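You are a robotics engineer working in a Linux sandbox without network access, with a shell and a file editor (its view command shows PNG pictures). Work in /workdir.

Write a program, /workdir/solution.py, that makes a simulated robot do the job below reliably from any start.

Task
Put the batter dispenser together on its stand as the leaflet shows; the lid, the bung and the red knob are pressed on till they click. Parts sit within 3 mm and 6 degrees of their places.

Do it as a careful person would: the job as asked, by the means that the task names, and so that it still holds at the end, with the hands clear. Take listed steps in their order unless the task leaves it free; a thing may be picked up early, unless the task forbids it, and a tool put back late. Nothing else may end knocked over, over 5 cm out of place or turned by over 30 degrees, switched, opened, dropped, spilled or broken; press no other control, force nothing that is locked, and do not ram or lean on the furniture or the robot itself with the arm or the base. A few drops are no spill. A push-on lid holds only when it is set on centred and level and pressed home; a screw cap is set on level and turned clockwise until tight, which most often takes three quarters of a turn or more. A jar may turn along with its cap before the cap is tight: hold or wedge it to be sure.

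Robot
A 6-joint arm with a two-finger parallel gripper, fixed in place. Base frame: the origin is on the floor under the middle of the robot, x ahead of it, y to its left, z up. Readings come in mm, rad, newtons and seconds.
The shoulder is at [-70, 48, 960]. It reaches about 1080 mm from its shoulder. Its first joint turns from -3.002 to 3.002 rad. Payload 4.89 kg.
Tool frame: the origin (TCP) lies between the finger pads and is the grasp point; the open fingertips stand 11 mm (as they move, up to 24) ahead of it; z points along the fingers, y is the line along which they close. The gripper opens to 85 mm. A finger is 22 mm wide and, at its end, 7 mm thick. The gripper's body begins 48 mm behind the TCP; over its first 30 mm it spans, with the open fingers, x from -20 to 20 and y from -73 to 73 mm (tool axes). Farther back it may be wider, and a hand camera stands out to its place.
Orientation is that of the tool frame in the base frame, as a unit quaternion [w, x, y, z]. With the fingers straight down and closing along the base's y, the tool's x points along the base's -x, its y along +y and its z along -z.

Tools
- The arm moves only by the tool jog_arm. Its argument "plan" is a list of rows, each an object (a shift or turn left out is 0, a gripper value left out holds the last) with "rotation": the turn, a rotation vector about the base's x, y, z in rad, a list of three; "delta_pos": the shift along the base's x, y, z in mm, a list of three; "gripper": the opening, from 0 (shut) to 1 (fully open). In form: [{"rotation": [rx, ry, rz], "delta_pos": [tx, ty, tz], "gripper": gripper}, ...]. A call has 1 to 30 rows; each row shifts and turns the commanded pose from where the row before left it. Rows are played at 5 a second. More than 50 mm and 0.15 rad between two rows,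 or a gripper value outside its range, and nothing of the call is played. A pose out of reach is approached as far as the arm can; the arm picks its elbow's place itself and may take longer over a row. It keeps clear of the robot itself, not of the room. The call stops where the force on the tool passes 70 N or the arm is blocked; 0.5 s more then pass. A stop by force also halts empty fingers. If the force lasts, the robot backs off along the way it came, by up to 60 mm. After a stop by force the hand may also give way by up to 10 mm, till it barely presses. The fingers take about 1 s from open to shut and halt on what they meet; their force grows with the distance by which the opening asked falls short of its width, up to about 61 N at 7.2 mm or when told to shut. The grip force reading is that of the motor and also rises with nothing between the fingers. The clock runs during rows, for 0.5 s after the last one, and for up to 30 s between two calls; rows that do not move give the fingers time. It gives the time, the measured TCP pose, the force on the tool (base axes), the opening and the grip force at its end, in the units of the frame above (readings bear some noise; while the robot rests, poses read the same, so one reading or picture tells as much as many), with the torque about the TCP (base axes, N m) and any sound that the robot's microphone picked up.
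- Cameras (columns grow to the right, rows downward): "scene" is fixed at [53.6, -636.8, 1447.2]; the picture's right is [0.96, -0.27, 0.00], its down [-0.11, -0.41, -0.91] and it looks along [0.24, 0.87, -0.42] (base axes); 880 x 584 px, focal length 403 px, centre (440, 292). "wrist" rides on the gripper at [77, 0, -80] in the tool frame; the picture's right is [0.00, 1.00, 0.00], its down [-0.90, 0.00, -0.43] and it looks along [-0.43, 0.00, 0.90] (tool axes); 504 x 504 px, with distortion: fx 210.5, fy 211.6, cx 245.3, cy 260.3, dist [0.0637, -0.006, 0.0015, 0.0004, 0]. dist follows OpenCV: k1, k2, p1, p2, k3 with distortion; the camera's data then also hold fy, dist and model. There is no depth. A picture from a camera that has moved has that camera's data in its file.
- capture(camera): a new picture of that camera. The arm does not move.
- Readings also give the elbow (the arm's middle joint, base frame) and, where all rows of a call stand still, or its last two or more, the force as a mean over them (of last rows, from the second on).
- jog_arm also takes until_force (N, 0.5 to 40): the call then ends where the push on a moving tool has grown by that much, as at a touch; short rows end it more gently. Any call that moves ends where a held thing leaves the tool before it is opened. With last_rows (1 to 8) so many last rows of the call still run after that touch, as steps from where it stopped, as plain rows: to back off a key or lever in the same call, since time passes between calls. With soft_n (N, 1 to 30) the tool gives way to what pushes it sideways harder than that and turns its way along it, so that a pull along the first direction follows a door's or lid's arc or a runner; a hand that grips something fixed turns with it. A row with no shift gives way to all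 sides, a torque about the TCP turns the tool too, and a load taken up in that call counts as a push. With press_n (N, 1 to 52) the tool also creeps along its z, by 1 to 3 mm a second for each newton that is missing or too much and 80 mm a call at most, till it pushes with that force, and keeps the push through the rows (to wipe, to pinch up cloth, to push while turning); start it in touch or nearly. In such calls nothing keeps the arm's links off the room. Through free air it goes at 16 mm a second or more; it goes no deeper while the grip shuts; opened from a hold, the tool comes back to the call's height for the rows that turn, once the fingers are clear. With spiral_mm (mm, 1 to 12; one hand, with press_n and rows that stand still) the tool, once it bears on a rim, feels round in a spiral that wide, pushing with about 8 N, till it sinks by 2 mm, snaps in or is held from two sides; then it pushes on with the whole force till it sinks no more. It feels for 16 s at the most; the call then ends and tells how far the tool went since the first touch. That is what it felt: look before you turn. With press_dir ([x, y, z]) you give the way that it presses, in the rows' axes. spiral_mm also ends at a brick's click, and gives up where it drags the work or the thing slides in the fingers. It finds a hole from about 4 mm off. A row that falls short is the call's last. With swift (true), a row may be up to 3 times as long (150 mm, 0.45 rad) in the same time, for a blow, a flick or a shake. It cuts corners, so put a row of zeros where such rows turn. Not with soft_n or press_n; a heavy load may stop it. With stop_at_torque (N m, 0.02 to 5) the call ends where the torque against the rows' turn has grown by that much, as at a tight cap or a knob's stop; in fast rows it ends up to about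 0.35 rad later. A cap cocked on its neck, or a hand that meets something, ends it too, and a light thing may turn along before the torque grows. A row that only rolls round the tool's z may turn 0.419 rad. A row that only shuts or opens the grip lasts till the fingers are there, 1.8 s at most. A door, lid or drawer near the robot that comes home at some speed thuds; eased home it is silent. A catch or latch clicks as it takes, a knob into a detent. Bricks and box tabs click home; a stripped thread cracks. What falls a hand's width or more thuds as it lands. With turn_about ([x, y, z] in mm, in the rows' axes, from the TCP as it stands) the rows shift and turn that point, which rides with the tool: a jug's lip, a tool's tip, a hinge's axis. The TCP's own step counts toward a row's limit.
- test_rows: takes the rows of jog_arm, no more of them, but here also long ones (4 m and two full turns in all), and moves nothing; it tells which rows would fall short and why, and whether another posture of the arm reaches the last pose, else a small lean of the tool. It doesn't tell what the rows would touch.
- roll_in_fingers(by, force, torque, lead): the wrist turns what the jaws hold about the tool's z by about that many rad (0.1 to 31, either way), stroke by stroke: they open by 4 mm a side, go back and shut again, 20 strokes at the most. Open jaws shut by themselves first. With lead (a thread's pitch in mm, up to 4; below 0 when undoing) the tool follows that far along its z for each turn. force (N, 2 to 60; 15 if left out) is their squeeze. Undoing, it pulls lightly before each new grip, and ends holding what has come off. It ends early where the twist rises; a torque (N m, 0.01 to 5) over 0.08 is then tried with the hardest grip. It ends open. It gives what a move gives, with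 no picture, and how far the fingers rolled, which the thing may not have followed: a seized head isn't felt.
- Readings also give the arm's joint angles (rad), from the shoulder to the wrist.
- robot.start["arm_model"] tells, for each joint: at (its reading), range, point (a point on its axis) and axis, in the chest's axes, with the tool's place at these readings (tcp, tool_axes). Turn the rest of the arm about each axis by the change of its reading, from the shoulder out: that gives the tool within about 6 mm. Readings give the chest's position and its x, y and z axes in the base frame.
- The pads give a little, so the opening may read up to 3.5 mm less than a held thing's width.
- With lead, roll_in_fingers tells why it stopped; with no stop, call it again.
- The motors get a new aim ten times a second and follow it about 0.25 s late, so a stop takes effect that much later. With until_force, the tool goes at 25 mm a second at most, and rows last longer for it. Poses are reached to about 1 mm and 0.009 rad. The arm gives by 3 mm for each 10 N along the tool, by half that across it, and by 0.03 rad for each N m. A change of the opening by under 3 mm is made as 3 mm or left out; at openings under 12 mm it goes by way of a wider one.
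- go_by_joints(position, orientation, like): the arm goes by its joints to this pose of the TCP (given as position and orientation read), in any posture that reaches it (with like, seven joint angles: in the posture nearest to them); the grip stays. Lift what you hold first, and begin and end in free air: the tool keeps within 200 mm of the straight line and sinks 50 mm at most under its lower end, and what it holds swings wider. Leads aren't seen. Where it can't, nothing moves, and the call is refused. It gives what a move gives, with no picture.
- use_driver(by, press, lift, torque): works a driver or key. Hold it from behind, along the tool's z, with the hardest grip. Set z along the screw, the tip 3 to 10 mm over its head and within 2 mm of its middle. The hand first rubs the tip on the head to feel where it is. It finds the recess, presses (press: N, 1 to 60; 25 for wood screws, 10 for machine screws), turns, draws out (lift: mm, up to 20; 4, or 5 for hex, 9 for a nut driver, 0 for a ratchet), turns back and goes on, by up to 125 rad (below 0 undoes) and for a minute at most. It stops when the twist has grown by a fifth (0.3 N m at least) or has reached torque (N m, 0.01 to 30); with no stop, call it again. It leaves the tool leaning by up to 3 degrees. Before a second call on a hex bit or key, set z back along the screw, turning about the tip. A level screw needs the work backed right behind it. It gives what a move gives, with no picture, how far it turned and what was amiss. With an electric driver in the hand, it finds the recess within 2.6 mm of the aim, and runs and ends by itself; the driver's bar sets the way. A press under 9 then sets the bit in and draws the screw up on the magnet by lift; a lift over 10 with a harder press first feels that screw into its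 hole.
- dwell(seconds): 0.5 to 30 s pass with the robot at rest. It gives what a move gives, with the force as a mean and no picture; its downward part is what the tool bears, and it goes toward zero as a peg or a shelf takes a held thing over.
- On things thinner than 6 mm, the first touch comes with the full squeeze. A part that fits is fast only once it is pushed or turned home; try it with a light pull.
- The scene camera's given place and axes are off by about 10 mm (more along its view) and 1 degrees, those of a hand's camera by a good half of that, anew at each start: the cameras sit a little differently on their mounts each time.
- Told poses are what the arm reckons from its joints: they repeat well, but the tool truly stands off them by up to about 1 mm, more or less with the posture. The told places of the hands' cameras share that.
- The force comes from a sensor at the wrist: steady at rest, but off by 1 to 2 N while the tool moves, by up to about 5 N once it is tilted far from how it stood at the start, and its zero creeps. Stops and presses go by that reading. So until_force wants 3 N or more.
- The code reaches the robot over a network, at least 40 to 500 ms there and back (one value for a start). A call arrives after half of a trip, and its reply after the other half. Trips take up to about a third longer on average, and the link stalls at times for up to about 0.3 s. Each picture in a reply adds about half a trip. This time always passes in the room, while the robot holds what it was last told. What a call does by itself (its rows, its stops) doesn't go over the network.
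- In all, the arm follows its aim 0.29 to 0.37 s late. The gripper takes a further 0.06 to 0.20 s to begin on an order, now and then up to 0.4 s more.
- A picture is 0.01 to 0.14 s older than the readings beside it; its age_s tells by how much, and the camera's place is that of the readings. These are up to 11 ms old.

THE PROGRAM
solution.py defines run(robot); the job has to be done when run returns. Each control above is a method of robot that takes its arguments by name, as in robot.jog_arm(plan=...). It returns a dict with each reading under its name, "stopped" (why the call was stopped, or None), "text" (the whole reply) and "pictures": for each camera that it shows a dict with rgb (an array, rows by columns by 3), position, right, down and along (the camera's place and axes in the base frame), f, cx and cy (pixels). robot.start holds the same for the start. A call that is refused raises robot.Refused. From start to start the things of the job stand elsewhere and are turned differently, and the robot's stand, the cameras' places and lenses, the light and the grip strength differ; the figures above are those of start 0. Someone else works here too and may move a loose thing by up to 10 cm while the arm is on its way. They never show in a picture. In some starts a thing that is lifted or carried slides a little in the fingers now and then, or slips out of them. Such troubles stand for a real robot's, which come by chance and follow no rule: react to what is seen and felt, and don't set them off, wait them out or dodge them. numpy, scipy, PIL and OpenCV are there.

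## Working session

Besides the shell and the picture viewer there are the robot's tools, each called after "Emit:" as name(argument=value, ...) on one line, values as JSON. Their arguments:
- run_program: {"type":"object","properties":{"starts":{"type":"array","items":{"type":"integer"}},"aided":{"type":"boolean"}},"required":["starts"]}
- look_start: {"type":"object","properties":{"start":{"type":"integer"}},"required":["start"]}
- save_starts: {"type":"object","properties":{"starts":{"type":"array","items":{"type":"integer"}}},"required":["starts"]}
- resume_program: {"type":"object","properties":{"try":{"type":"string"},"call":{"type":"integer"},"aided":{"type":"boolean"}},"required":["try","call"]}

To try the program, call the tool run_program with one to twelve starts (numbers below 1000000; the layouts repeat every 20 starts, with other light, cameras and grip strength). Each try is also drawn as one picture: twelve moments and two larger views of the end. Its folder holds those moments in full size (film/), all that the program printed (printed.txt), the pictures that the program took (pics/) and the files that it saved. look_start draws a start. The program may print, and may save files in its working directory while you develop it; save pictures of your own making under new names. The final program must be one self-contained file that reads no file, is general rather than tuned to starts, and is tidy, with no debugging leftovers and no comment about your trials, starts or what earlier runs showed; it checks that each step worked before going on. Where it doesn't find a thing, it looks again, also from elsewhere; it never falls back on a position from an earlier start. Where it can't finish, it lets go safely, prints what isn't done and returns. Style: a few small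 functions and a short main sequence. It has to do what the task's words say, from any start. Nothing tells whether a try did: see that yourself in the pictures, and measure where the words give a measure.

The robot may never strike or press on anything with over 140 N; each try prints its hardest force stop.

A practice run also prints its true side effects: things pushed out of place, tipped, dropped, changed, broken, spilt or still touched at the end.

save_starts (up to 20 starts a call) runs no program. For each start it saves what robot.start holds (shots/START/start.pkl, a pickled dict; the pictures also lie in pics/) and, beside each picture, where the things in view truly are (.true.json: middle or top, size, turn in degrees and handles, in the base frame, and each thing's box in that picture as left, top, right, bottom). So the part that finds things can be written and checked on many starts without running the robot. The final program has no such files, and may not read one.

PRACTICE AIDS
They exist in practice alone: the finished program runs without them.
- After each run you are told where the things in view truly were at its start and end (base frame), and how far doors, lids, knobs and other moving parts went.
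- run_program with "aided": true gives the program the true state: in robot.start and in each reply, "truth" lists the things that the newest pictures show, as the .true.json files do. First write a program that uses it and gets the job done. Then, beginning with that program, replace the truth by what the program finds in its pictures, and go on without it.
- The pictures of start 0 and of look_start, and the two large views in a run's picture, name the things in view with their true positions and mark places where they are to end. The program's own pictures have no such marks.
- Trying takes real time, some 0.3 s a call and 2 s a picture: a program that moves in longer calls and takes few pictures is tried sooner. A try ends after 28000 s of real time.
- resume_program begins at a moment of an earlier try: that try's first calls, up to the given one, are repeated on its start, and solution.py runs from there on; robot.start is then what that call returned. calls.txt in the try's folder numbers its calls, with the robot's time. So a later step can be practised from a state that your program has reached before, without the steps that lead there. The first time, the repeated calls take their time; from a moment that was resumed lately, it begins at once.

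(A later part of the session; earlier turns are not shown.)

```bash
cd /workdir && cat dev/src/2_vision.py dev/src/3_search.py
```

```text
# ---------------------------------------------------------------- seeing

def blur(image, sigma):
    return cv2.GaussianBlur(image, (0, 0), sigma)


def ramp(value, zero, one):
    return np.clip((value - zero) / (one - zero), 0, 1).astype(np.float32)


def sample(image, pixels):
    return cv2.remap(image, pixels.astype(np.float32), None, cv2.INTER_LINEAR)


def colour_maps(image):
    """How well each pixel fits each colour. The dark grey fingers serve as the white balance."""
    lower = image[2 * len(image) // 3:].reshape(-1, 3)
    fingers = lower[lower.sum(1) <= np.percentile(lower.sum(1), 40)].mean(0) + 8
    image = np.clip(image * (fingers.mean() / fingers) ** 0.7, 0, 255).astype(np.float32)
    r, g, b = np.log(blur(image, 0.8) + 8).transpose(2, 0, 1)
    bright = b - cv2.morphologyEx(blur(b, 1), cv2.MORPH_OPEN, cv2.getStructuringElement(cv2.MORPH_ELLIPSE, (41, 41)))
    fine = blur(np.abs(image - cv2.medianBlur(np.rint(image).astype(np.uint8), 7)).mean(2), 0.7)
    wood, teal, red = ramp(r - b, 0.22, 0.36), ramp(g - r, 0.18, 0.4), ramp(r - 2 * g + b, 0.15, 0.45)
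    grey = (1 - wood) * (1 - teal)
    return {'wood': wood * (1 - red), 'red': red, 'teal': teal, 'grey': grey, 'dark': grey * ramp(r, 4.7, 4.4),
            'white': grey * ramp(bright, 0.08, 0.25) * ramp(g, 4.95, 5.2),
            'fine': ramp(cv2.morphologyEx(fine, cv2.MORPH_CLOSE, np.ones((5, 5))) - np.median(fine), 2, 7)}


class View:
    """A picture of the hand camera, with the pose and the opening of the hand."""

    def __init__(self, picture, tool, gap, mount):
        axes = Rotation.from_matrix(np.c_[picture['right'], picture['down'], picture['along']]).as_matrix()
        self.lens, self.tool, self.hand = picture, tool, {hand(round(gap)): tool}
        self.told = pose(picture['position'], axes)
        self.camera, self.fields = self.told @ mount, {}
        self.image = blur(picture['rgb'].astype(np.float32), 0.6)
        self.image *= 150 / np.percentile(self.image[:280].mean(2), 80)
        self.colours = colour_maps(self.image)

    def project(self, points):
        q = (points - self.camera[:3, 3]) @ self.camera[:3, :3]
        x, y = (np.clip(q[..., i] / np.maximum(q[..., 2], 1), -1.6, 1.6) for i in (0, 1))
        lens, r2 = self.lens, x * x + y * y
        k1, k2, p1, p2 = lens['dist'][:4]
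        k = 1 + r2 * (k1 + k2 * r2) + 2 * p1 * y + 2 * p2 * x
        return np.stack([(x * k + p2 * r2) * lens['f'] + lens['cx'], (y * k + p1 * r2) * lens['fy'] + lens['cy']], -1)

    def framed(self, pixels):
        return ((pixels > 4) & (pixels < np.array(self.image.shape[1::-1]) - 5)).all(-1)

    def sees(self, points, scene, margin=-0.5):
        """Which points lie in the picture with nothing in front of them."""
        seen, eye = self.framed(self.project(points)), self.camera[:3, 3]
        for shape, T in [*scene.items(), *self.hand.items()]:
            seen[seen] = ~shape.hides(apply(inv(T), points[seen]), apply(inv(T), eye), margin)
        return seen

    def outline(self, shape, T, scene):
        """The visible edge points of a shape, their pixels and their normals in the picture."""
        points, along = shape.edges(apply(inv(T), self.camera[:3, 3]))
        points, along = apply(T, points), along @ T[:3, :3].T
        seen = self.sees(points, {**scene, shape: T})
        pixels = self.project(points[seen])
        normals = unit(self.project(points[seen] + 0.1 * along[seen]) - pixels)[:, ::-1] * [1, -1]
        return points[seen], pixels, normals

    def mark_wire(self, scene):
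        """Notes where the picture shows fine detail that is not the edge of a known thing."""
        if 'wire' not in self.colours:
            free, scene = np.ones(self.image.shape[:2], np.float32), without(scene, SPRING)
            for shape, T in scene.items():
                for pixel in self.outline(shape, T, scene)[1]:
                    cv2.circle(free, np.rint(pixel).astype(int), 3, 0, -1)
            self.colours['wire'] = blur(self.colours['fine'] * free, 1.5) / (blur(free, 1.5) + 0.1)

    def field(self, sigma):
        """Edge directions as doubled-angle vectors, blurred so that a nearby guess still scores."""
        if sigma not in self.fields:
            dy, dx = np.gradient(self.image, axis=(0, 1))
            double = np.dstack([(dx * dx - dy * dy).mean(2), (2 * dx * dy).mean(2)])
            self.fields[sigma] = blur(double / (norm(double, axis=2, keepdims=True) + 25), sigma) * sigma
        return self.fields[sigma]

    def edges_near(self, pixels, normals, window):
        """For each pixel: how far along its normal the likeliest edge lies, and how clear it is."""
        steps = np.arange(-window - 1, window + 1.1, 0.25)
        line = pixels[:, None] + normals[:, None] * steps[:, None]
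        profile = sum(sample(self.image, line + k * normals[:, None, ::-1] * [1, -1]) for k in (-1, 0, 1)) / 3
        change = (profile[:, 4:] - profile[:, :-4]).reshape(len(pixels), len(steps) - 4, -1)
        slope = cv2.GaussianBlur(np.sqrt((change ** 2).mean(2)), (5, 1), 1)
        peak = (slope[:, 1:-1] >= slope[:, 2:]) & (slope[:, 1:-1] > slope[:, :-2])
        clear, steps = peak * ramp(slope[:, 1:-1], 2, 9), steps[3:-3]
        best = (clear * np.exp(-(steps / window) ** 2)).argmax(1)
        return steps[best], clear[np.arange(len(best)), best]


def nudged(T, pivot, x):
    """A pose shifted by x[:3] and turned by x[3:] in the frame of a pivot."""
    return pivot @ pose(x[:3]) @ turn(x[3:]) @ inv(pivot) @ T


def wire_cover(T, views, scene):
    """A function that tells how well copies of the spring's points, near a pose, cover a patch of wire."""
    patches = []
    for view in views:
        view.mark_wire(scene)
        wire, size = view.colours['wire'], 14 * view.lens['f'] / norm(SPRING.centre(T) - view.camera[:3, 3])
        patches.append((view, wire - blur(wire, size), view.sees(apply(T, COIL), without(scene, SPRING))))
    count = sum(seen.sum() for *_, seen in patches) + 0.3 * len(COIL)
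    return lambda copies: sum(sample(patch, view.project(copies)) @ seen for view, patch, seen in patches) * 1.6 / count


def fit_spring(T, views, scene, slack):
    """From afar the spring has no clear edges: it is moved about until it best covers a patch of wire."""
    cover, pivot = wire_cover(T, views, scene), pose(SPRING.centre(T))
    best = minimize(lambda x: 0.004 * x @ x - cover(apply(nudged(T, pivot, x * slack), COIL)[None])[0], np.zeros(6),
                    method='Nelder-Mead', options={'initial_simplex': np.eye(7, 6) / 2, 'xatol': 0.03, 'fatol': 0.001})
    return nudged(T, pivot, best.x * slack), -best.fun


def fit_edges(shape, T, views, scene, slack, windows, axes=np.eye(3)):
    """Draws a pose onto the edges in the views. Gives the pose and the share of its edges that were met.

    slack tells how far the pose is expected to be off along and about the axes. With twelve values
    the last six are for the camera's mount, and the views' cameras are corrected too.
    """
    slack, scene = np.array(slack, float), without(scene, shape)
    x, start, pivot, met = np.zeros(len(slack)), T, pose(shape.centre(T), axes), np.zeros(0)
    cameras, probes = [view.camera for view in views], [nudged(np.eye(4), np.eye(4), e / 100) for e in np.eye(6)]
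    for window in windows:
        rows = []
        for view in views:
            points, pixels, normals = view.outline(shape, T, scene)
            if len(points):
                moves = [pivot @ p @ inv(pivot) for p in probes] + [view.camera @ inv(p) @ inv(view.camera) for p in probes]
                slopes = [((view.project(apply(m, points)) - pixels) * normals).sum(1) * 100 for m in moves[:len(x)]]
                rows.append(np.c_[np.transpose(slopes), np.transpose(view.edges_near(pixels, normals, window))])
        if not rows:
            return T, 0.0
        slopes, off, clear = np.vstack(rows)[:, :-2], *np.vstack(rows)[:, -2:].T
        step = np.zeros_like(x)
        for _ in range(4):
            weighted = slopes.T * clear / (1 + ((off - slopes @ step) / (0.35 * window)) ** 2)
            step = np.linalg.solve(weighted @ slopes + np.diag(slack ** -2), weighted @ off - x / slack ** 2)
        x, met = x + step, clear * np.exp(-(off - slopes @ step) ** 2)
        T = nudged(start, pivot, x[:6])
        if len(x) > 6:
            for view, camera in zip(views, cameras):
                view.camera = nudged(camera, camera, x[6:])
    return T, met.sum() / (len(met) + 10)


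def fit(shape, T, views, scene, slack, windows=(4, 2.5, 1.5, 1.2)):
    """Fits a thing to some views. Gives its pose and a merit from 0 to 1."""
    return fit_spring(T, views, scene, slack) if shape is SPRING else fit_edges(shape, T, views, scene, slack, windows)


def scan(shape, T, views, offsets, step):
    """The best of a pose's shifted copies by how its edges line up, with a score."""
    score, count = np.zeros(len(offsets)), 20
    for view in views:
        points, _, normals = view.outline(shape, T, {})
        if len(points):
            some = slice(None, None, 1 + len(points) // 90)
            sigma = max(1, round(0.6 * step * view.lens['f'] / norm(shape.centre(T) - view.camera[:3, 3])))
            nx, ny = normals[some].T
            field = sample(view.field(sigma), view.project(points[some] + offsets[:, None]))
            score += (field * np.c_[nx * nx - ny * ny, 2 * nx * ny]).sum(2).mean(1) * len(points)
            count += len(points)
    return score.max() / count, pose(offsets[score.argmax()]) @ T


def scan_spring(starts, views, scene, offsets):
    """For each of some poses of the spring, the shifted copy that best covers wire, with a score."""
    cover = wire_cover(starts[0], views, scene)
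    scores = [cover(apply(T, COIL) + offsets[:, None]) for T in starts]
    return [(score.max(), pose(offsets[score.argmax()]) @ T) for score, T in zip(scores, starts)]


PLACES = np.stack(np.meshgrid(np.arange(-40, 1120, 4.0), np.arange(-40, 1120, 4.0), [BENCH]), -1)[:, :, 0]


def plan_view(colour, views, scene, height, area):
    """A map of a colour over an area of PLACES, at a height above the bench, as the views agree on it."""
    places = PLACES + Z * height
    maps = np.array([sample(view.colours[colour], view.project(places)) for view in views])
    hit = area & (maps.max(0) > 0.3)
    seen = np.array([view.sees(places[hit], scene, 2) for view in views])
    cover = np.zeros(hit.shape, np.float32)
    cover[hit] = (maps[:, hit] * seen).sum(0) / (seen.sum(0) + 0.7)
    return cover


FIXED = (STAND, RACK, BOARD, LEAFLET)
SURE = 0.58
LEVEL, LOOSE, LYING = (20, 20, 0.5, 0.1, 0.1, 8), (10, 10, 10, 6, 6, 20), (4, 4, 1, 1, 1, 8)
WITH_MOUNT = (20, 20, 1.5, 0.1, 0.1, 8, 8, 8, 8, 0.7, 0.7, 0.7)
TIGHT, IN_HAND = (1, 1, 0.3, 0.5, 0.5, 0.5), (0.6, 0.3, 1.2, 0.5, 1, 1)
CUES = {STAND: (15, 35), RACK: (7, 70), BOARD: (7, 70), LEAFLET: (110, 70), HOPPER: (115, 25), ROD: (28, 7),
        SPRING: (18, 7), LID: (13, 22), BUNG: (16, 7), BAR: (16, 9), KNOB: (16, 8)}


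def likely_spots(shape, views, scene, area, level, count):
    """Where the views agree on a patch of a shape's colour and size that no known thing accounts for."""
    height, size = CUES[shape]
    cover = plan_view(shape.colour, views, scene, level + height, area)
    (yy, xy), (_, xx) = (np.gradient(d) for d in np.gradient(blur(cover, size / 4)))
    patches = -(size / 4) ** 2 * (xx + yy + 0.7 * np.hypot(xx - yy, 2 * xy))
    for _ in range(count):
        best = np.unravel_index(patches.argmax(), patches.shape)
        if patches[best] < 0.02:
            return
        yield PLACES[best] + Z * level
        patches[norm(PLACES - PLACES[best], axis=-1) < 2 * size + 8] = 0


def near(point, radius):
    return norm(PLACES[..., :2] - point[:2], axis=-1) < radius


def share_seen(shape, T, views, scene):
    """How much of a shape lies in the best of some views with nothing else in front of it."""
    return max(view.sees(apply(T, shape.skin[::15]), without(scene, shape)).mean() for view in views)


def refit(shape, T, views, scene, windows=(4, 2.5, 1.5, 1.2)):
    """Fits a shape and rates the result by its edges and its colour."""
    T, met = fit(shape, T, views, scene, LEVEL if shape in FIXED else LYING if shape is SPRING else LOOSE, windows)
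    points = apply(T, shape.skin[::1 + len(shape.skin) // 150])
    shares = [sample(view.colours[shape.colour], view.project(points)[None])[0][view.sees(points, {**scene, shape: T})]
              for view in views]
    share = np.concatenate(shares + [[0]]).mean()
    return T, met * min(1, 0.4 + 2 * share)


def floor(spots, scene):
    """How far above the bench a thing rests at each of some spots on it."""
    fixed = {shape: T for shape, T in scene.items() if shape in FIXED}
    return np.max([height * (distance(spots + Z * (height - 4), fixed, 1) < 0) for height in (8, 15)], 0)


def search(shape, views, scene, area, level=0):
    """Tries a shape in all its postures at the likeliest spots on a level. Gives the best pose and its merit."""
    (height, size), step = CUES[shape], float(np.clip(norm(shape.half) / 13, 2.5, 9))
    grid = step * np.arange(-round(1.5 * size / step), round(1.5 * size / step) + 1)
    offsets = np.array(list(product(grid, grid, (0,) if shape in (*FIXED, SPRING) else (0, 7, 14))))
    scene, found = without(scene, shape), [(None, 0.0)]
    for view in views if shape is SPRING else ():
        view.mark_wire(scene)
    for spot in likely_spots(shape, views, scene, area, level, 5):
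        around = spot + Z * height + np.r_[np.eye(3), -np.eye(3)] * size
        best = sorted(views, key=lambda v: norm(v.camera[:3, 3] - spot) / (0.1 + v.sees(around, scene).mean()))[:4]
        starts = [shape.resting(posture, spot) for posture in shape.postures]
        if shape is SPRING:
            guesses = scan_spring(starts, best, scene, offsets + floor(spot + offsets, scene)[:, None] * Z)
        else:
            guesses = [scan(shape, T, best, offsets, step) for T in starts]
        for _, T in sorted(guesses, key=lambda guess: -guess[0])[:4]:
            found.append(refit(shape, T, best, scene, (2 * step ** 0.8, 4, 2.5, 1.5, 1.2)))
        if max(merit for _, merit in found) > SURE:
            break
    return max(found, key=lambda result: result[1])
```

```bash
cd /workdir && cat dev/src/4_arm.py
```

```text
# ---------------------------------------------------------------- the arm

CAMERA = Shape('camera', [block(64, 101, -20, 20, -118, -78), block(30, 70, -18, 18, -128, -100),
                          block(-57, -30, -16, 16, -122, -80)], 4)
TABLE = Shape('bench', [block(-900, 900, -900, 900, -40, 0)], 200)
NEIGHBOURS = Shape('neighbours', [block(500, 900, -250, 600, 0, 270), block(-900, -500, -250, 600, 0, 270)], 200)
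DOWN = turn(Y * 180)


def posture_for(tool):
    """The joint angles (rad) for a tool pose and points along the wrist and forearm; None if out of reach."""
    x, _, z = tool[:3, :3].T
    wrist = tool[:3, 3] - 242 * z
    w = wrist - BASE - 960 * Z
    q1 = np.arctan2(w[1], w[0]) - np.arcsin(134 / max(np.hypot(w[0], w[1]), 134))
    out = np.array([np.cos(q1), np.sin(q1), 0])
    side = np.cross(Z, out)
    link = unit(np.cross(z, side))
    ahead, up = (w - 100 * link) @ out, (w - 100 * link)[2]
    cosine = (ahead ** 2 + up ** 2 - 425 ** 2 - 392 ** 2) / (2 * 425 * 392)
    q6 = np.arctan2(x @ np.cross(link, z), -x @ link)
    if not -0.8 < cosine < 0.97 or abs(q6) > 2.9 or abs(z @ side) > 0.92:
        return None
    q3 = np.arccos(cosine)
    q2 = np.arctan2(ahead, up) - np.arctan2(392 * np.sin(q3), 425 + 392 * cosine)
    end, forearm = wrist - 100 * link - 134 * side, out * np.sin(q2 + q3) + Z * np.cos(q2 + q3)
    links = [wrist, wrist - 50 * link, *np.linspace(wrist - 100 * link, end, 3), *(end - np.outer((60, 120, 180), forearm))]
    return np.array([q1, np.arctan2(-link[2], link @ out), np.arccos(z @ side), q6]), np.array(links)


def leg(start, end, mm=22, degrees=4):
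    """Poses along a straight move. The wrist's joints turn evenly, so that none passes its stop."""
    a, b = posture_for(start), posture_for(end)
    if a and b and abs(a[0] - b[0]).max() > 0.5:
        count = int(max(np.degrees(abs(a[0] - b[0])).sum() / degrees, norm(end[:3, 3] - start[:3, 3]) / mm)) + 1
        turns = [turn(Z * q1) @ turn(Y * q4) @ turn(X * (90 - q5)) @ turn(-Z * q6) @ DOWN
                 for q1, q4, q5, q6 in np.degrees(np.linspace(a[0], b[0], count + 1))]
    else:
        count = int(max(norm(turn_between(start, end)) / degrees, norm(end[:3, 3] - start[:3, 3]) / mm)) + 1
        turns = [turn(t * turn_between(start, end)) @ start for t in np.linspace(0, 1, count + 1)]
    return [pose(p, R[:3, :3]) for p, R in zip(np.linspace(start[:3, 3], end[:3, 3], count + 1), turns)]


@lru_cache(maxsize=None)
def hull(gap):
    """Points on the hand and camera, each with the room it needs: little at the fingertips, more behind."""
    skin = hand(gap).skin
    points = np.vstack([skin[skin[:, 2] > -15], skin[skin[:, 2] <= -15][::3], CAMERA.skin[::2]])
    return points, 0.7 + np.clip(0.06 * (fingertip(gap) - 5 - points[:, 2]), 0, 8)


def room(tool, gap, scene, load=np.zeros((0, 3))):
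    """The least spare room of hand, arm and load at a tool pose, up to 12; negative if there is none."""
    if not (posture := posture_for(tool)):
        return -99
    points, needs = hull(round(gap))
    spare = distance(apply(tool, np.vstack([points, load])), scene, 22) - np.r_[needs, np.full(len(load), -1.5)]
    return min(12, spare.min(), distance(posture[1], scene, 75).min() - 62)


def clear(tools, *hand_and_scene, margin=0):
    return all(room(tool, *hand_and_scene) >= margin for tool in tools)


def raised(tool, height):
    """A pose lifted to a height, and drawn towards the robot if the reach asks for that."""
    tool = pose(Z * max(0, height - tool[2, 3])) @ tool
    shifted = (pose(unit(BASE - tool[:3, 3] * [1, 1, 0]) * back) @ tool for back in range(0, 200, 10))
    return next((T for T in shifted if posture_for(T)), tool)


def route(start, end, gaps, scene, load):
    """Corner poses of the lowest clear way from start to end: up and across at one opening, down at another."""
    before, after = ((gap, scene, np.vstack([load, np.linspace(-Y, Y, 20) * gap / 2 + Z * fingertip(gap)])) for gap in gaps)
    first, last = min(10, room(start, *before) - 1.5), min(10, room(end, *after) - 1.5)
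    for height in range(800, 1201, 40):
        up, over = raised(start, height), raised(end, height)
        across = leg(up, over) + leg(pose(Z * -20) @ up, pose(Z * -20) @ over)[1:]
        if (clear(across, *before, margin=max(0, min(first, last))) and clear(leg(start, up), *before, margin=first)
                and clear(leg(over, end), *after, margin=max(-1.5, last))):
            return up, over, end
    raise Trouble('no clear way')


class Arm:
    """The robot's controls, with its latest readings."""

    def __init__(self, robot):
        self.robot, self.mount, self.clicks = robot, np.eye(4), 0
        self.note(robot.start)
        picture = robot.start['pictures']['wrist']
        self.eye = inv(self.tool) @ View(picture, self.tool, self.gap, self.mount).told

    def note(self, reading):
        w, x, y, z = reading['orientation']
        self.tool = pose(reading['position'], Rotation.from_quat([x, y, z, w]).as_matrix())
        self.gap, self.force = reading['finger_gap'], np.array(reading['wrist_force'])
        self.stopped = reading.get('stopped')
        self.clicks += any(sound in str(reading.get('heard')) for sound in ('snap', 'click'))

    def follow(self, poses, **options):
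        """Goes through some poses, a row for each. Tells whether it got there without a stop."""
        rows = [{'delta_pos': (b - a)[:3, 3].tolist(), 'rotation': np.radians(turn_between(a, b)).tolist()}
                for a, b in zip([self.tool, *poses], [*poses, poses[-1]])]
        for first in range(0, len(rows), 30):
            self.note(self.robot.jog_arm(plan=rows[first:first + 30], **options))
            if self.stopped:
                return False
        return True

    def move(self, goal, mm=35, **options):
        return self.follow(leg(self.tool, goal, mm, 8)[1:], **options)

    def is_at(self, goal, mm, degrees):
        return norm((goal - self.tool)[:3, 3]) < mm and norm(turn_between(self.tool, goal)) < degrees

    def set_gap(self, gap):
        self.note(self.robot.jog_arm(plan=[{'gripper': gap / 85}, {'delta_pos': [0, 0, 0]}]))

    def feel_down(self, force):
        """Presses down, feeling round in a small spiral for the way in."""
        self.note(self.robot.jog_arm(plan=[{'delta_pos': [0, 0, 0]}] * 15, press_n=force, press_dir=[0, 0, -1], spiral_mm=3))

    def look(self):
        return View(self.robot.capture(camera='wrist')['pictures']['wrist'], self.tool, self.gap, self.mount)


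# ---------------------------------------------------------------- planning

def viewpoints(target, size, eye, scene, bounds, count):
    """Tool poses from which the camera sees a spot well from different sides."""
    chosen, around = [], target + size * np.array([Z, X, -X, Y, -Y]) * 0.4
    for side in np.linspace(0, 360, count, endpoint=False) + bearing(BASE - target) + 180 / count * (1 - count % 2):
        options = product((45, 62, 76), (0, 50, 110), (0, 20, -20, 40, -40))
        for rise, further, aside in sorted(options, key=lambda o: o[0] + o[1] / 3 + abs(o[2]) / 2):
            sight = pose(target) @ turn(Z * (side + aside)) @ turn(Y * (90 - rise)) @ pose(Z * (140 + size + further))
            tool = sight @ turn(Y * 188) @ turn(Z * -90) @ inv(eye)
            hidden = [shape.hides(apply(inv(T), around), apply(inv(T), sight[:3, 3]), -0.5) for shape, T in scene.items()]
            if np.any(hidden, 0).sum() < 2 and room(tool, 85, {**scene, **bounds}) > 10:
                chosen.append(tool)
                break
    return sorted(chosen, key=lambda tool: posture_for(tool)[0][3])


LEANS = (0, 8, -8, 16, -16, 24, -24, 30, -30, 36, -36, 41, -41, 45, -45, 50, -50, 56, -56)
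FLIPS = {SPRING: pose(Z * 43) @ turn(Y * 180), BAR: pose(Z * 14) @ turn(X * 180)}
SPINS = {LID: (0,), BAR: (0, 180)}
# The places where a part is gripped: (point between the pads, width there, how far the fingertips pass it).
HOLDS = {HOPPER: [((0, 51, 121), 3, 10), ((0, -51, 121), 3, 10), ((0, 0, 10), 16, 8)],
         ROD: [((0, 0, z), 8, 11) for z in (171, 140, 120, 100, 60)],
         SPRING: [((0, 0, 38), 16, 7), ((0, 0, 30), 16, 5)], LID: [((0, 0, 23), 27, 10)],
         BUNG: [((0, 0, 18), 16, 6), ((0, 0, 21), 16, 4), ((0, 0, 8.5), 27, 5)],
         BAR: [((x, 0, 8), 20, 6) for x in (0, 14, -14, 26, -26)], KNOB: [((0, 0, 13), 28, 6)]}
# How far over its seat a part is brought, and the most that the tool may lean there.
ENTRIES = {HOPPER: (50, 57), ROD: (60, 57), SPRING: (108, 27), LID: (68, 27), BUNG: (22, 27), BAR: (36, 42),
           KNOB: (24, 18)}
# The postures in which a toppled part may be set down on its way to standing upright.
STEPS = {SPRING: np.outer((0, 8), Y), LID: np.outer((0,), Y), BUNG: np.outer((0, 15, 54, 111), Y),
         BAR: np.outer((0, 48, -48), X), KNOB: np.outer((0, 15, 78, 99), Y)}


@dataclass
class Grasp:
    cost: float
    tool: np.ndarray        # the tool's pose when the fingers shut
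    part: np.ndarray        # the part's pose at that moment
    width: float
    opening: float = 0
    hover: np.ndarray = None

    @property
    def held(self):
        return inv(self.tool) @ self.part


def like_poses(shape, T):
    """Poses that cannot be told from a part's pose, each tilted about its own y axis if the part is round."""
    poses = [P for P in (T, T @ FLIPS[shape]) if tilt(P) < 100] if shape in FLIPS else [T]
    if shape in SPINS:
        return poses
    return [pose(P[:3, 3]) @ turn(Z * bearing(P[:3, 2])) @ turn(Y * tilt(P)) @ turn(Z * spin)
            for P in poses for spin in range(0, 360, 30 if tilt(P) > 160 else 360)]


def between_pads(shape, T, tip, reach):
    """From where to where along the closing line a part lies between pads whose tips are at a pose."""
    x, y, z = apply(inv(tip) @ T, shape.skin).T
    y = y[(abs(x) < 11) & (abs(y) < reach) & (z < 0)]
    return (y.min(), y.max()) if y.size else (0, 0)


def grasps(shape, T):
    """Ways to take a part by its holds, with the tool leaning about the line along which the fingers close."""
    for part in like_poses(shape, T):
        sides = range(0, 360, 15) if tilt(part) < 25 or shape is HOPPER else (0, 15, 165, 180, 195, 345)
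        for (rank, (point, width, depth)), side, degrees in product(enumerate(HOLDS[shape]), (0, 180) if shape is BAR else sides, LEANS):
            hold = part @ turn(Z * side) @ pose(point)
            centred = hold @ turn(Y * (np.degrees(np.arctan2(hold[2, 0], hold[2, 2])) + degrees)) @ DOWN
            filler_hidden = abs(side - 180) / 3 if shape is LID else 0
            for aside, deep in ((0, depth), (0, 3.5), (3.5, 4), (6.5, 3.5))[:4 if abs(degrees) > 20 else 2]:
                tip = centred @ pose([aside * np.sign(centred[2, 0]), 0, deep])
                if shape is not BUNG or abs(np.ptp(between_pads(shape, part, tip, 20)) - width) < 1.5:
                    cost = lean(tip) ** 2 / 25 + 6 * rank + 3 * (aside + depth - deep) + filler_hidden
                    yield Grasp(cost, tip @ pose(Z * -fingertip(width)), part, width)


def rough_grasps(shape, T):
    """Ways to take a small part from any side, good enough to bring it into the open."""
    points = [apply(T, np.array(point)) for point, _, _ in HOLDS[shape]] if shape is BAR else [shape.centre(T)]
    for point, side, pitch, roll in product(points, range(0, 360, 15), LEANS[:15], (0, 12, -12, 22, -22)):
        centred = pose(point) @ turn(Z * (side + bearing(T[:3, 0]))) @ turn(Y * pitch) @ turn(X * roll) @ DOWN
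        for deep in (4, 1.5, -4)[:3 if shape is BAR else 2]:
            low, high = between_pads(shape, T, centred @ pose(Z * deep), 60)
            if 5 < (width := high - low) < 32:
                cost = pitch ** 2 / 25 + 3 * abs(roll) + 6 * width - 5 * deep + norm(point - shape.centre(T))
                yield Grasp(cost, centred @ pose([0, (low + high) / 2, deep - fingertip(width)]), T, width)


def approach(grasp, shape, scene):
    """Finds an opening and a hover pose from which the hand can come in, shut and lift; else bars the grasp."""
    others, load = without(scene, shape), apply(grasp.held, shape.skin[::3])
    ways = (45 * Z, -45 * grasp.tool[:3, 2], -110 * grasp.tool[:3, 2])
    for spare, way in product((14, 9, 5), ways) if room(grasp.tool, grasp.width, others) >= 0 else ():
        opening, hover = grasp.width + spare, pose(way) @ grasp.tool
        if room(grasp.tool, opening, scene) >= 0:
            path = leg(grasp.tool, hover, 8)[1:] + leg(hover, raised(hover, 1000))[1:]
            if clear(path, opening, scene) and clear(path, grasp.width, others, load):
                grasp.opening, grasp.hover, grasp.cost = opening, hover, grasp.cost + 3 * (14 - spare)
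                return
    grasp.cost = np.inf


def best_move(shape, options, goals, rise, most, scene):
    """The cheapest grasp that also lets a part down at one of some like goals: (grasp, tool pose there)."""
    best, others = (np.inf, None), without(scene, shape)
    options = [(grasp, goals[0] @ inv(grasp.held)) for grasp in options]
    options = [(grasp, lean(tool) ** 2 / 25) for grasp, tool in options
               if lean(tool) < most and apply(tool, hull(round(grasp.width + 14))[0])[:, 2].min() > scene[BOARD][2, 3] + 8.7]
    for grasp, extra in sorted(options, key=lambda entry: entry[0].cost + entry[1]):
        if grasp.cost + extra < best[0] and not grasp.opening:
            approach(grasp, shape, scene)
        if grasp.cost + extra < best[0]:
            tools = [tool for goal in goals if posture_for(tool := goal @ inv(grasp.held))]
            for tool in sorted(tools, key=lambda tool: abs(posture_for(tool)[0][3])):
                if room(tool, grasp.width, others) >= 0 and clear(leg(tool, pose(Z * rise) @ tool), grasp.width + 14, others):
                    best = grasp.cost + extra, (grasp, tool)
                    break
    return best[1]


def free_spots(scene, count=3):
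    """The spots on the boards that have most room round them."""
    grid = np.array(list(product(range(-70, 71, 10), range(-100, 101, 10), [8.5])), float)
    spots = np.vstack([apply(scene[board], grid) for board in (BOARD, RACK)])
    standing = np.vstack([apply(T, shape.skin) for shape, T in without(scene, TABLE, NEIGHBOURS).items()])
    standing = standing[standing[:, 2] > spots[:, 2].max() + 4][::4]
    space = (norm((spots[:, None] - standing)[..., :2], axis=2) - 0.4 * np.minimum(standing[:, 2] - BENCH, 150)).min(1)
    space = np.minimum(space, 850 - norm((spots - BASE)[:, :2], axis=1))
    for _ in range(count):
        yield (spot := spots[space.argmax()])
        space[norm(spots - spot, axis=1) < 50] = -np.inf


def plan(shape, seat, scene, ahead=True):
    """Gives a grasp, the tool's pose at the far end and whether that is the part's seat; None if there is no way.

    A part that cannot go straight to its seat is turned further upright or brought into the open,
    to a place from which the job can go on.
    """
    T, others = like_poses(shape, scene[shape])[0], without(scene, shape)
    proper, seats = list(grasps(shape, T)), [seat @ turn(Z * spin) for spin in SPINS.get(shape, range(0, 360, 15))]
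    if (tilt(T) < 25 or shape not in STEPS) and (move := best_move(shape, proper, seats, *ENTRIES[shape], scene)):
        return *move, True
    steps, same = [turn(step) for step in STEPS.get(shape, ()) if 20 < tilt(T) - norm(step) < 93], pose(axes=T[:3, :3])
    if shape is BAR and tilt(T) > 50:
        proper = [grasp for grasp in rough_grasps(shape, T) if grasp.width < 16.5]
    for options, posture in [(proper, step) for step in steps] + ahead * [(proper, same), (None, same)]:
        options = list(rough_grasps(shape, T)) if options is None else options
        goals = [shape.resting(turn(Z * yaw) @ posture, spot) for spot in free_spots(others) for yaw in range(0, 360, 30)]
        goals = [goal for goal in goals if distance(apply(goal, shape.skin) + Z * 9, others, 9).min() > 8]
        while goals and (move := best_move(shape, options, goals, 45, 57, scene)):
            after = move[1] @ move[0].held
            if not ahead or plan(shape, seat, {**scene, shape: settled(shape, after)}, False):
                return *move, False
            goals = [goal for goal in goals if norm(turn_between(goal, after)) > 1]


def settled(shape, T):
    """The pose in which a part comes to rest when it is let go: upright unless it is tilted far."""
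    spot = np.r_[shape.centre(T)[:2], apply(T, shape.skin)[:, 2].min()]
    return shape.resting(turn(Z * bearing(T[:3, 0])), spot) if tilt(T) < 50 else T
```

```bash
cd /workdir && cat dev/src/5_job.py
```

```text
# ---------------------------------------------------------------- the job

ORDER = (HOPPER, ROD, SPRING, LID, BUNG, BAR, KNOB)
CLICKS = (LID, BUNG, KNOB)
# Each part's seat: the thing that centres it, the point of that thing, and the height above the bench.
SEATS = {HOPPER: (STAND, (0, -12, 160), 66), ROD: (HOPPER, (0, 0, 20), 67), SPRING: (ROD, (0, 0, 182), 151),
         LID: (HOPPER, (0, 0, 129), 189), BUNG: (LID, (34, 0, 13), 196), BAR: (LID, (0, 0, 33), 222),
         KNOB: (LID, (0, 0, 33), 236)}
# Survey poses: bearing and distance from the base, height, turn of the hand, outward lean.
SURVEY = ((76, 660, 1060, 0, 0), (64, 680, 1060, 70, 0), (50, 560, 1050, 0, 28), (50, 640, 1060, 0, 0),
          (36, 680, 1060, -70, 0), (20, 640, 1060, 0, 0))
FAIR = 0.42


class Job:
    def __init__(self, robot):
        self.arm, self.scene, self.done = Arm(robot), {}, []
        self.bounds, self.area = {TABLE: pose([500, 500, BENCH])}, np.ones(PLACES.shape[:2], bool)
        self.ruled_out = {shape: ~self.area for shape in CUES}
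        self.part = self.gripped = self.held = self.clicked = None
        self.variations = cycle([(0, 0, 0), (-7, 50, 60), (7, 100, -60)])

    # ---- moving

    def travel(self, goal, gap=None):
        """Takes the hand, with what it holds, to a pose by a clear way. The last leg stops at a touch."""
        arm, gap = self.arm, gap or self.arm.gap
        load = apply(self.held, self.part.skin[::3]) if self.part else np.zeros((0, 3))
        for corner in route(arm.tool, goal, (arm.gap, gap), {**self.scene, **self.bounds}, load):
            if corner is goal and abs(gap - arm.gap) > 1 and not self.part:
                arm.set_gap(gap)
            guard = {'until_force': 8} if corner is goal else {}
            if not arm.is_at(corner, 3, 1.5) and not (arm.move(corner, **guard) and arm.is_at(corner, 8, 4)):
                raise Trouble(f'the arm stopped on its way ({arm.stopped})')

    def settle(self, goal):
        """Takes out what is left of the error in the hand's pose."""
        if not self.arm.is_at(goal, 0.4, 0.4):
            self.arm.move(goal, 5, until_force=8)

    # ---- finding things

    def survey(self):
        """Pictures of the whole work area, from other places than the last time."""
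        views, (aside, further, twist) = [], next(self.variations)
        for side, out, height, roll, outward in SURVEY:
            self.travel(pose(BASE) @ turn(Z * (side + aside)) @ pose([out + further, 0, height]) @ turn(Y * -outward)
                        @ turn(Z * (roll + twist)) @ DOWN, 85)
            views.append(self.arm.look())
        return views

    def look_at(self, shape, T, count=4):
        """Close pictures of a thing from all round."""
        top = max(45, apply(T, shape.skin)[:, 2].max() - BENCH)
        bounds = {**self.bounds, TABLE: pose(Z * top) @ self.bounds[TABLE]}
        tools = viewpoints(shape.centre(T), norm(shape.half), self.arm.eye, without(self.scene, shape), bounds, count)
        views = []
        for tool in tools[::1 if posture_for(self.arm.tool)[0][3] < 0 else -1]:
            self.travel(tool, 85)
            views.append(self.arm.look())
        return views

    def seek(self, shape, views, area):
        """Searches an area of the bench, and the dispenser too if a part may have fallen on it."""
        results = [search(shape, views, self.scene, area)]
        if results[0][1] < SURE and self.gripped is not None and shape is ORDER[len(self.done)]:
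            for level in {SEATS[shape][2], min(SEATS[shape][2], SEATS[BUNG][2])}:
                results.append(search(shape, views, self.scene, area & near(self.seat(HOPPER)[:3, 3], 60), level))
        return max(results, key=lambda result: result[1])

    def spot(self, shape, views, enough=0.25):
        """Looks for a thing in some pictures of the work area. Tells whether it is there."""
        T, merit = self.seek(shape, views, self.area & ~self.ruled_out[shape])
        if merit > enough:
            self.scene[shape] = T
        return merit > enough

    def find(self, shape, views, enough=0.3):
        """Looks for a thing in some pictures of the work area, and in fresh ones if it is not in those."""
        for _ in range(4):
            if views and self.spot(shape, views, enough):
                return
            views += self.survey()
        raise Hopeless(f'the {shape.name} was not found')

    def take_stock(self):
        """Finds everything on the bench, and measures the camera's mount on the stand."""
        scene, views = self.scene, []
        self.arm.move(raised(self.arm.tool, 1060))
        self.find(STAND, views, 0.15)
        for _ in range(2):
            self.calibrate(views)
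        wood = np.argwhere(blur(plan_view('wood', views, {}, 0, self.area), 2) > 0.4)[:, ::-1].astype(np.int32)
        self.area = cv2.fillConvexPoly(np.zeros(self.area.shape, np.uint8), cv2.convexHull(wood), 1) > 0
        self.area &= near(scene[STAND][:3, 3], 490)
        self.find(LEAFLET, views)
        self.area &= distance(PLACES, {LEAFLET: scene[LEAFLET] @ pose(Z * 200)}, 300) > 215
        for shape in (HOPPER, ROD):
            self.find(shape, views)
        self.calibrate(views + self.look_at(STAND, scene[STAND]))
        for shape in (RACK, BOARD):
            self.find(shape, views, FAIR)
        for shape in (HOPPER, ROD, LID, KNOB, BAR, BUNG, SPRING):
            self.spot(shape, views)
        self.bounds[NEIGHBOURS] = pose(scene[STAND][:3, 3]) @ turn(Z * bearing((scene[BOARD] - scene[RACK])[:3, 3]))

    def calibrate(self, views):
        """Fits the stand and the camera's mount together. The foot is nearly square, so each side is tried."""
        results, ring = [], self.seat(HOPPER)
        for spin in (0, 90, 180, 270):
            for view in views:
                view.camera = view.told @ self.arm.mount
            start = nudged(self.scene[STAND], ring, [0, 0, 0, 0, 0, spin])
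            T, met = fit(STAND, start, views, self.scene, WITH_MOUNT, (9, 7, 5, 4, 4, 2.5, 1.5, 1.2))
            results.append((met, T, inv(views[0].told) @ views[0].camera))
        _, self.scene[STAND], self.arm.mount = max(results, key=lambda result: result[0])
        self.bounds[TABLE] = pose(self.scene[STAND][:3, 3])
        for view in views:
            view.camera = view.told @ self.arm.mount

    def review(self):
        """Looks over the whole bench again after a mishap, as anything loose may have moved."""
        views, scene = self.survey(), self.scene
        if fit(STAND, scene[STAND], views, scene, TIGHT)[1] < FAIR:
            on_stand = {shape: inv(scene[STAND]) @ scene.pop(shape) for shape in self.done}
            self.spot(STAND, views, 0.2)
            self.calibrate(views + self.look_at(STAND, scene[STAND]))
            scene.update({shape: scene[STAND] @ T for shape, T in on_stand.items()})
        for shape in (RACK, BOARD, *ORDER[len(self.done):]):
            if shape not in scene or fit(shape, scene[shape], views, scene, TIGHT)[1] < FAIR:
                self.spot(shape, views, FAIR if shape in FIXED else 0.25)

    def check_others(self, shape, views):
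        """Follows up the things close to a part that are in plain view but not where they were."""
        centre = shape.centre(self.scene[shape])
        for other, T in without(self.scene, shape, STAND, LEAFLET, *self.done).items():
            if distance(centre[None], {other: T}, 120)[0] < 120 and share_seen(other, T, views, self.scene) > 0.6:
                if fit(other, T, views, self.scene, TIGHT)[1] < 0.25:
                    T, merit = search(other, views, self.scene, self.area & near(other.centre(T), 130))
                    if merit > FAIR:
                        self.scene[other] = T

    def locate(self, shape):
        """Gets a part's exact pose from close pictures, following it if it has been moved."""
        for _ in range(6):
            if shape not in self.scene:
                self.find(shape, [], 0.25)
            guess = self.scene[shape]
            views = self.look_at(shape, guess)
            results = [self.seek(shape, views, self.area & near(shape.centre(guess), 130)),
                       refit(shape, guess, views, self.scene)] if len(views) > 1 else [(None, 0)]
            T, merit = max(results, key=lambda result: result[1])
            if merit < FAIR:
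                del self.scene[shape]
                self.ruled_out[shape] |= near(shape.centre(guess), 20)
                continue
            self.scene[shape] = T
            self.check_others(shape, views)
            if norm(shape.centre(T) - shape.centre(guess)) < 35:
                return
        raise Hopeless(f'the {shape.name} was not found')

    # ---- handling

    def seat(self, shape):
        """The pose in which a part belongs."""
        carrier, point, height = SEATS[shape]
        x, y, _ = apply(self.scene[carrier], np.array(point))
        return pose([x, y, self.scene[STAND][2, 3] + height], self.scene[STAND][:3, :3])

    def pick(self, shape, grasp):
        arm = self.arm
        self.travel(grasp.hover, grasp.opening)
        self.settle(grasp.hover)
        empty = arm.force[2]
        T, met = fit(shape, self.scene[shape], [arm.look()], self.scene, TIGHT)
        if met < 0.25 or norm(shape.centre(T) - shape.centre(self.scene[shape])) > 2.5:
            raise Trouble(f'the {shape.name} is not where it was')
        if not arm.move(grasp.tool, 4, until_force=7) and not arm.is_at(grasp.tool, 2, 3):
            arm.move(grasp.hover, 10)
            raise Trouble(f'the fingers met something on the way to the {shape.name}')
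        arm.set_gap(0)
        if not max(1, 0.6 * grasp.width - 1) < arm.gap < grasp.width + 4:
            arm.set_gap(grasp.opening)
            arm.move(grasp.hover, 10)
            raise Trouble(f'the fingers missed the {shape.name}')
        self.gripped = inv(arm.tool) @ grasp.part
        self.gripped[1, 3] = grasp.held[1, 3]
        self.part, self.held = shape, self.gripped
        del self.scene[shape]
        if shape is HOPPER:
            self.ease_out(empty)
        arm.move(grasp.hover, 10)
        self.check_hold()

    def ease_out(self, empty):
        """Rocks the hopper out of the rack's ring, where it may stick. The load tells if the rack comes along."""
        arm = self.arm
        start, ring = arm.tool, pose(apply(arm.tool @ self.held, Z * 90))
        if norm(ring[:3, 3] - apply(self.scene[RACK], np.array([-5, 50, 100]))) > 20:
            return
        for degrees in (2, -2.5, 3, -3.5, 2, -3):
            rocking = [nudged(start, ring, [0, 0, 0.7 * k, *heading(90 * k) * degrees]) for k in range(1, 17)]
            arm.follow(rocking + [pose(Z * 13) @ start])
            if empty - arm.force[2] < 4.2:
                return
            arm.move(start, 5)
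        self.release()
        raise Trouble('the hopper sticks in the rack')

    def check_hold(self):
        """Makes sure that the part is still in the fingers, and measures how it has slid and turned there."""
        arm, shape = self.arm, self.part
        if arm.gap < 1:
            raise Trouble(f'the {shape.name} slipped out')
        view, start = arm.look(), arm.tool @ self.gripped
        pads = arm.tool @ pose(Z * (fingertip(arm.gap) - 5))
        ways = [(np.eye(4), np.r_[-Z, 0, 0, 0], range(0, 15, 2)), (pads, np.r_[0, 0, 0, Y], (0, 3, -3, 6, -6)),
                (start, np.r_[0, 0, 0, Z], (0, 4, -4, 8, -8, 12, -12))]
        for pivot, way, amounts in ways[:3 if shape is LID else 2]:
            starts = [nudged(start, pivot, way * amount) for amount in amounts]
            fits = [fit_edges(shape, T, [view], {}, IN_HAND, (3, 2, 1.5, 1.2), arm.tool[:3, :3]) for T in starts]
            best = np.argmax([met - 0.006 * abs(amount) for (_, met), amount in zip(fits, amounts)])
            start, (T, met) = starts[best], fits[best]
        if met > 0.25:
            self.held = inv(arm.tool) @ T
        return view

    def release(self, rise=45):
        """Takes the load off the fingers, opens them and draws the hand up."""
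        arm = self.arm
        for _ in range(3):
            if arm.force[2] > 4:
                arm.move(pose(Z * min(0.3 * (arm.force[2] - 2), 15)) @ arm.tool, 4)
        self.scene[self.part], self.part = arm.tool @ self.held, None
        arm.set_gap(arm.gap + 14)
        arm.move(pose(Z * rise) @ arm.tool, 15)

    def set_down(self, tool):
        """Puts the held part down on a board."""
        shape = self.part
        self.travel(pose(Z * 45) @ tool)
        self.check_hold()
        lowest = apply(tool @ self.held, shape.skin)[:, 2].min() - self.scene[BOARD][2, 3] - 8
        self.arm.move(pose(Z * (8 - lowest)) @ tool, 10, until_force=6)
        self.arm.move(pose(Z * (-1.5 - lowest)) @ tool, 1.5, until_force=3.5)
        self.release()
        self.scene[shape] = settled(shape, self.scene[shape])

    def insert(self, shape, tool):
        """Brings the held part over its seat and puts it in, aiming anew if it does not go."""
        arm, rise = self.arm, ENTRIES[shape][0]
        self.travel(pose(Z * rise) @ tool)
        for _ in range(3):
            view = self.check_hold()
            if fit(STAND, self.scene[STAND], [view], {**self.scene, shape: arm.tool @ self.held}, TIGHT)[1] < 0.25:
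                raise Trouble('the stand has moved')
            tool = aimed(shape, self.seat(shape), arm.tool @ self.held) @ inv(self.held)
            self.settle(pose(Z * rise) @ tool)
            if self.lower(shape, tool):
                return self.release(rise)
            arm.move(pose(Z * rise) @ tool, 10)
        raise Trouble(f'the {shape.name} does not go in')

    def lower(self, shape, tool):
        """Lowers the held part into its seat, and presses it if it is one that clicks. Tells whether it is home."""
        arm, clicks = self.arm, self.arm.clicks
        arm.move(pose(Z * (1 if shape is SPRING else -2)) @ tool, 3, until_force=5)
        short = (arm.tool - tool)[2, 3]
        if shape not in CLICKS:
            return short < 3.5
        if arm.clicks == clicks and arm.gap > 1 and short < 17:
            arm.move(pose(Z * -18) @ tool, 2.5, until_force=38)
        if arm.clicks == clicks and arm.gap > 1 and short < 17:
            arm.feel_down(50)
        if arm.clicks > clicks:
            self.clicked = shape
        return self.clicked is shape

    def inspect(self, shape):
        """Measures a part that has been put in. Tells whether it sits in its place."""
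        seat = aimed(shape, self.seat(shape), self.scene[shape])
        views = self.look_at(shape, seat, 3)
        T, met = fit_edges(shape, seat, views, self.scene, (2, 2, 2, 1.5, 1.5, 4), (4, 2.5, 1.5, 1.2))
        self.scene[shape] = T
        return met > 0.3 and norm(shape.centre(T) - shape.centre(seat)) < 3.5 and norm(turn_between(seat, T)) < 5

    def seems_in(self, shape):
        if shape in CLICKS:
            return self.clicked is shape
        return shape in self.scene and norm(shape.centre(self.scene[shape]) - shape.centre(self.seat(shape))) < 8

    def carry(self, shape):
        """Takes a part to its seat, or one move nearer to that."""
        if not (move := plan(shape, self.seat(shape), {**self.scene, **self.bounds})):
            raise Trouble(f'no way to take the {shape.name}')
        grasp, tool, final = move
        self.pick(shape, grasp)
        if final:
            self.insert(shape, tool)
        else:
            self.set_down(tool)

    def assemble(self, shape):
        """Gets one part into its place, starting afresh after each mishap."""
        upset, mishaps = False, 0
        for _ in range(14):
            try:
                self.empty_hand()
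                if (inspected := self.seems_in(shape)) and (self.inspect(shape) or shape in CLICKS):
                    return self.done.append(shape)
                if upset:
                    self.review()
                upset = False
                self.locate(shape)
                if inspected or not self.seems_in(shape):
                    self.carry(shape)
            except Trouble as trouble:
                print(trouble)
                upset, mishaps = True, mishaps + 1
                if mishaps > 5:
                    break
        raise Hopeless(f'the {shape.name} could not be put in')

    def empty_hand(self):
        """Sets down what the hand still holds on a free spot. What fell over its seat is looked for there first."""
        if not (shape := self.part):
            return
        T, scene = self.arm.tool @ self.held, {**self.scene, **self.bounds}
        if self.arm.gap < 1:
            if norm((T - self.seat(shape))[:2, 3]) < 30:
                self.scene[shape] = self.seat(shape)
            self.part = None
            return
        tools = (shape.resting(turn(Z * yaw) @ pose(axes=T[:3, :3]), spot) @ inv(self.held)
                 for spot in free_spots(scene, 6) for yaw in range(0, 360, 30))
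        tool = next((tool for tool in tools if clear([tool, pose(Z * 45) @ tool], self.arm.gap + 14, scene)), None)
        if tool is None:
            raise Trouble(f'no free spot for the {shape.name}')
        self.set_down(tool)

    def withdraw(self):
        self.empty_hand()
        self.travel(raised(self.arm.tool, 1080))


def aimed(shape, seat, now):
    """The seat, spun to the one of its like poses that is nearest to the part's present pose."""
    likes = [seat @ turn(Z * spin) for spin in SPINS.get(shape, range(360))]
    likes += [T @ FLIPS[shape] for T in likes if shape in FLIPS]
    return min(likes, key=lambda T: -np.trace(T[:3, :3].T @ now[:3, :3]))


def run(robot):
    job = Job(robot)
    try:
        try:
            job.take_stock()
            for part in ORDER:
                job.assemble(part)
        finally:
            job.withdraw()
    except (Trouble, Hopeless, robot.Refused) as trouble:
        print(trouble)
    left = [part.name for part in ORDER if part not in job.done]
    print('Not in place: ' + ', '.join(left) if left else 'The dispenser is put together.')
```

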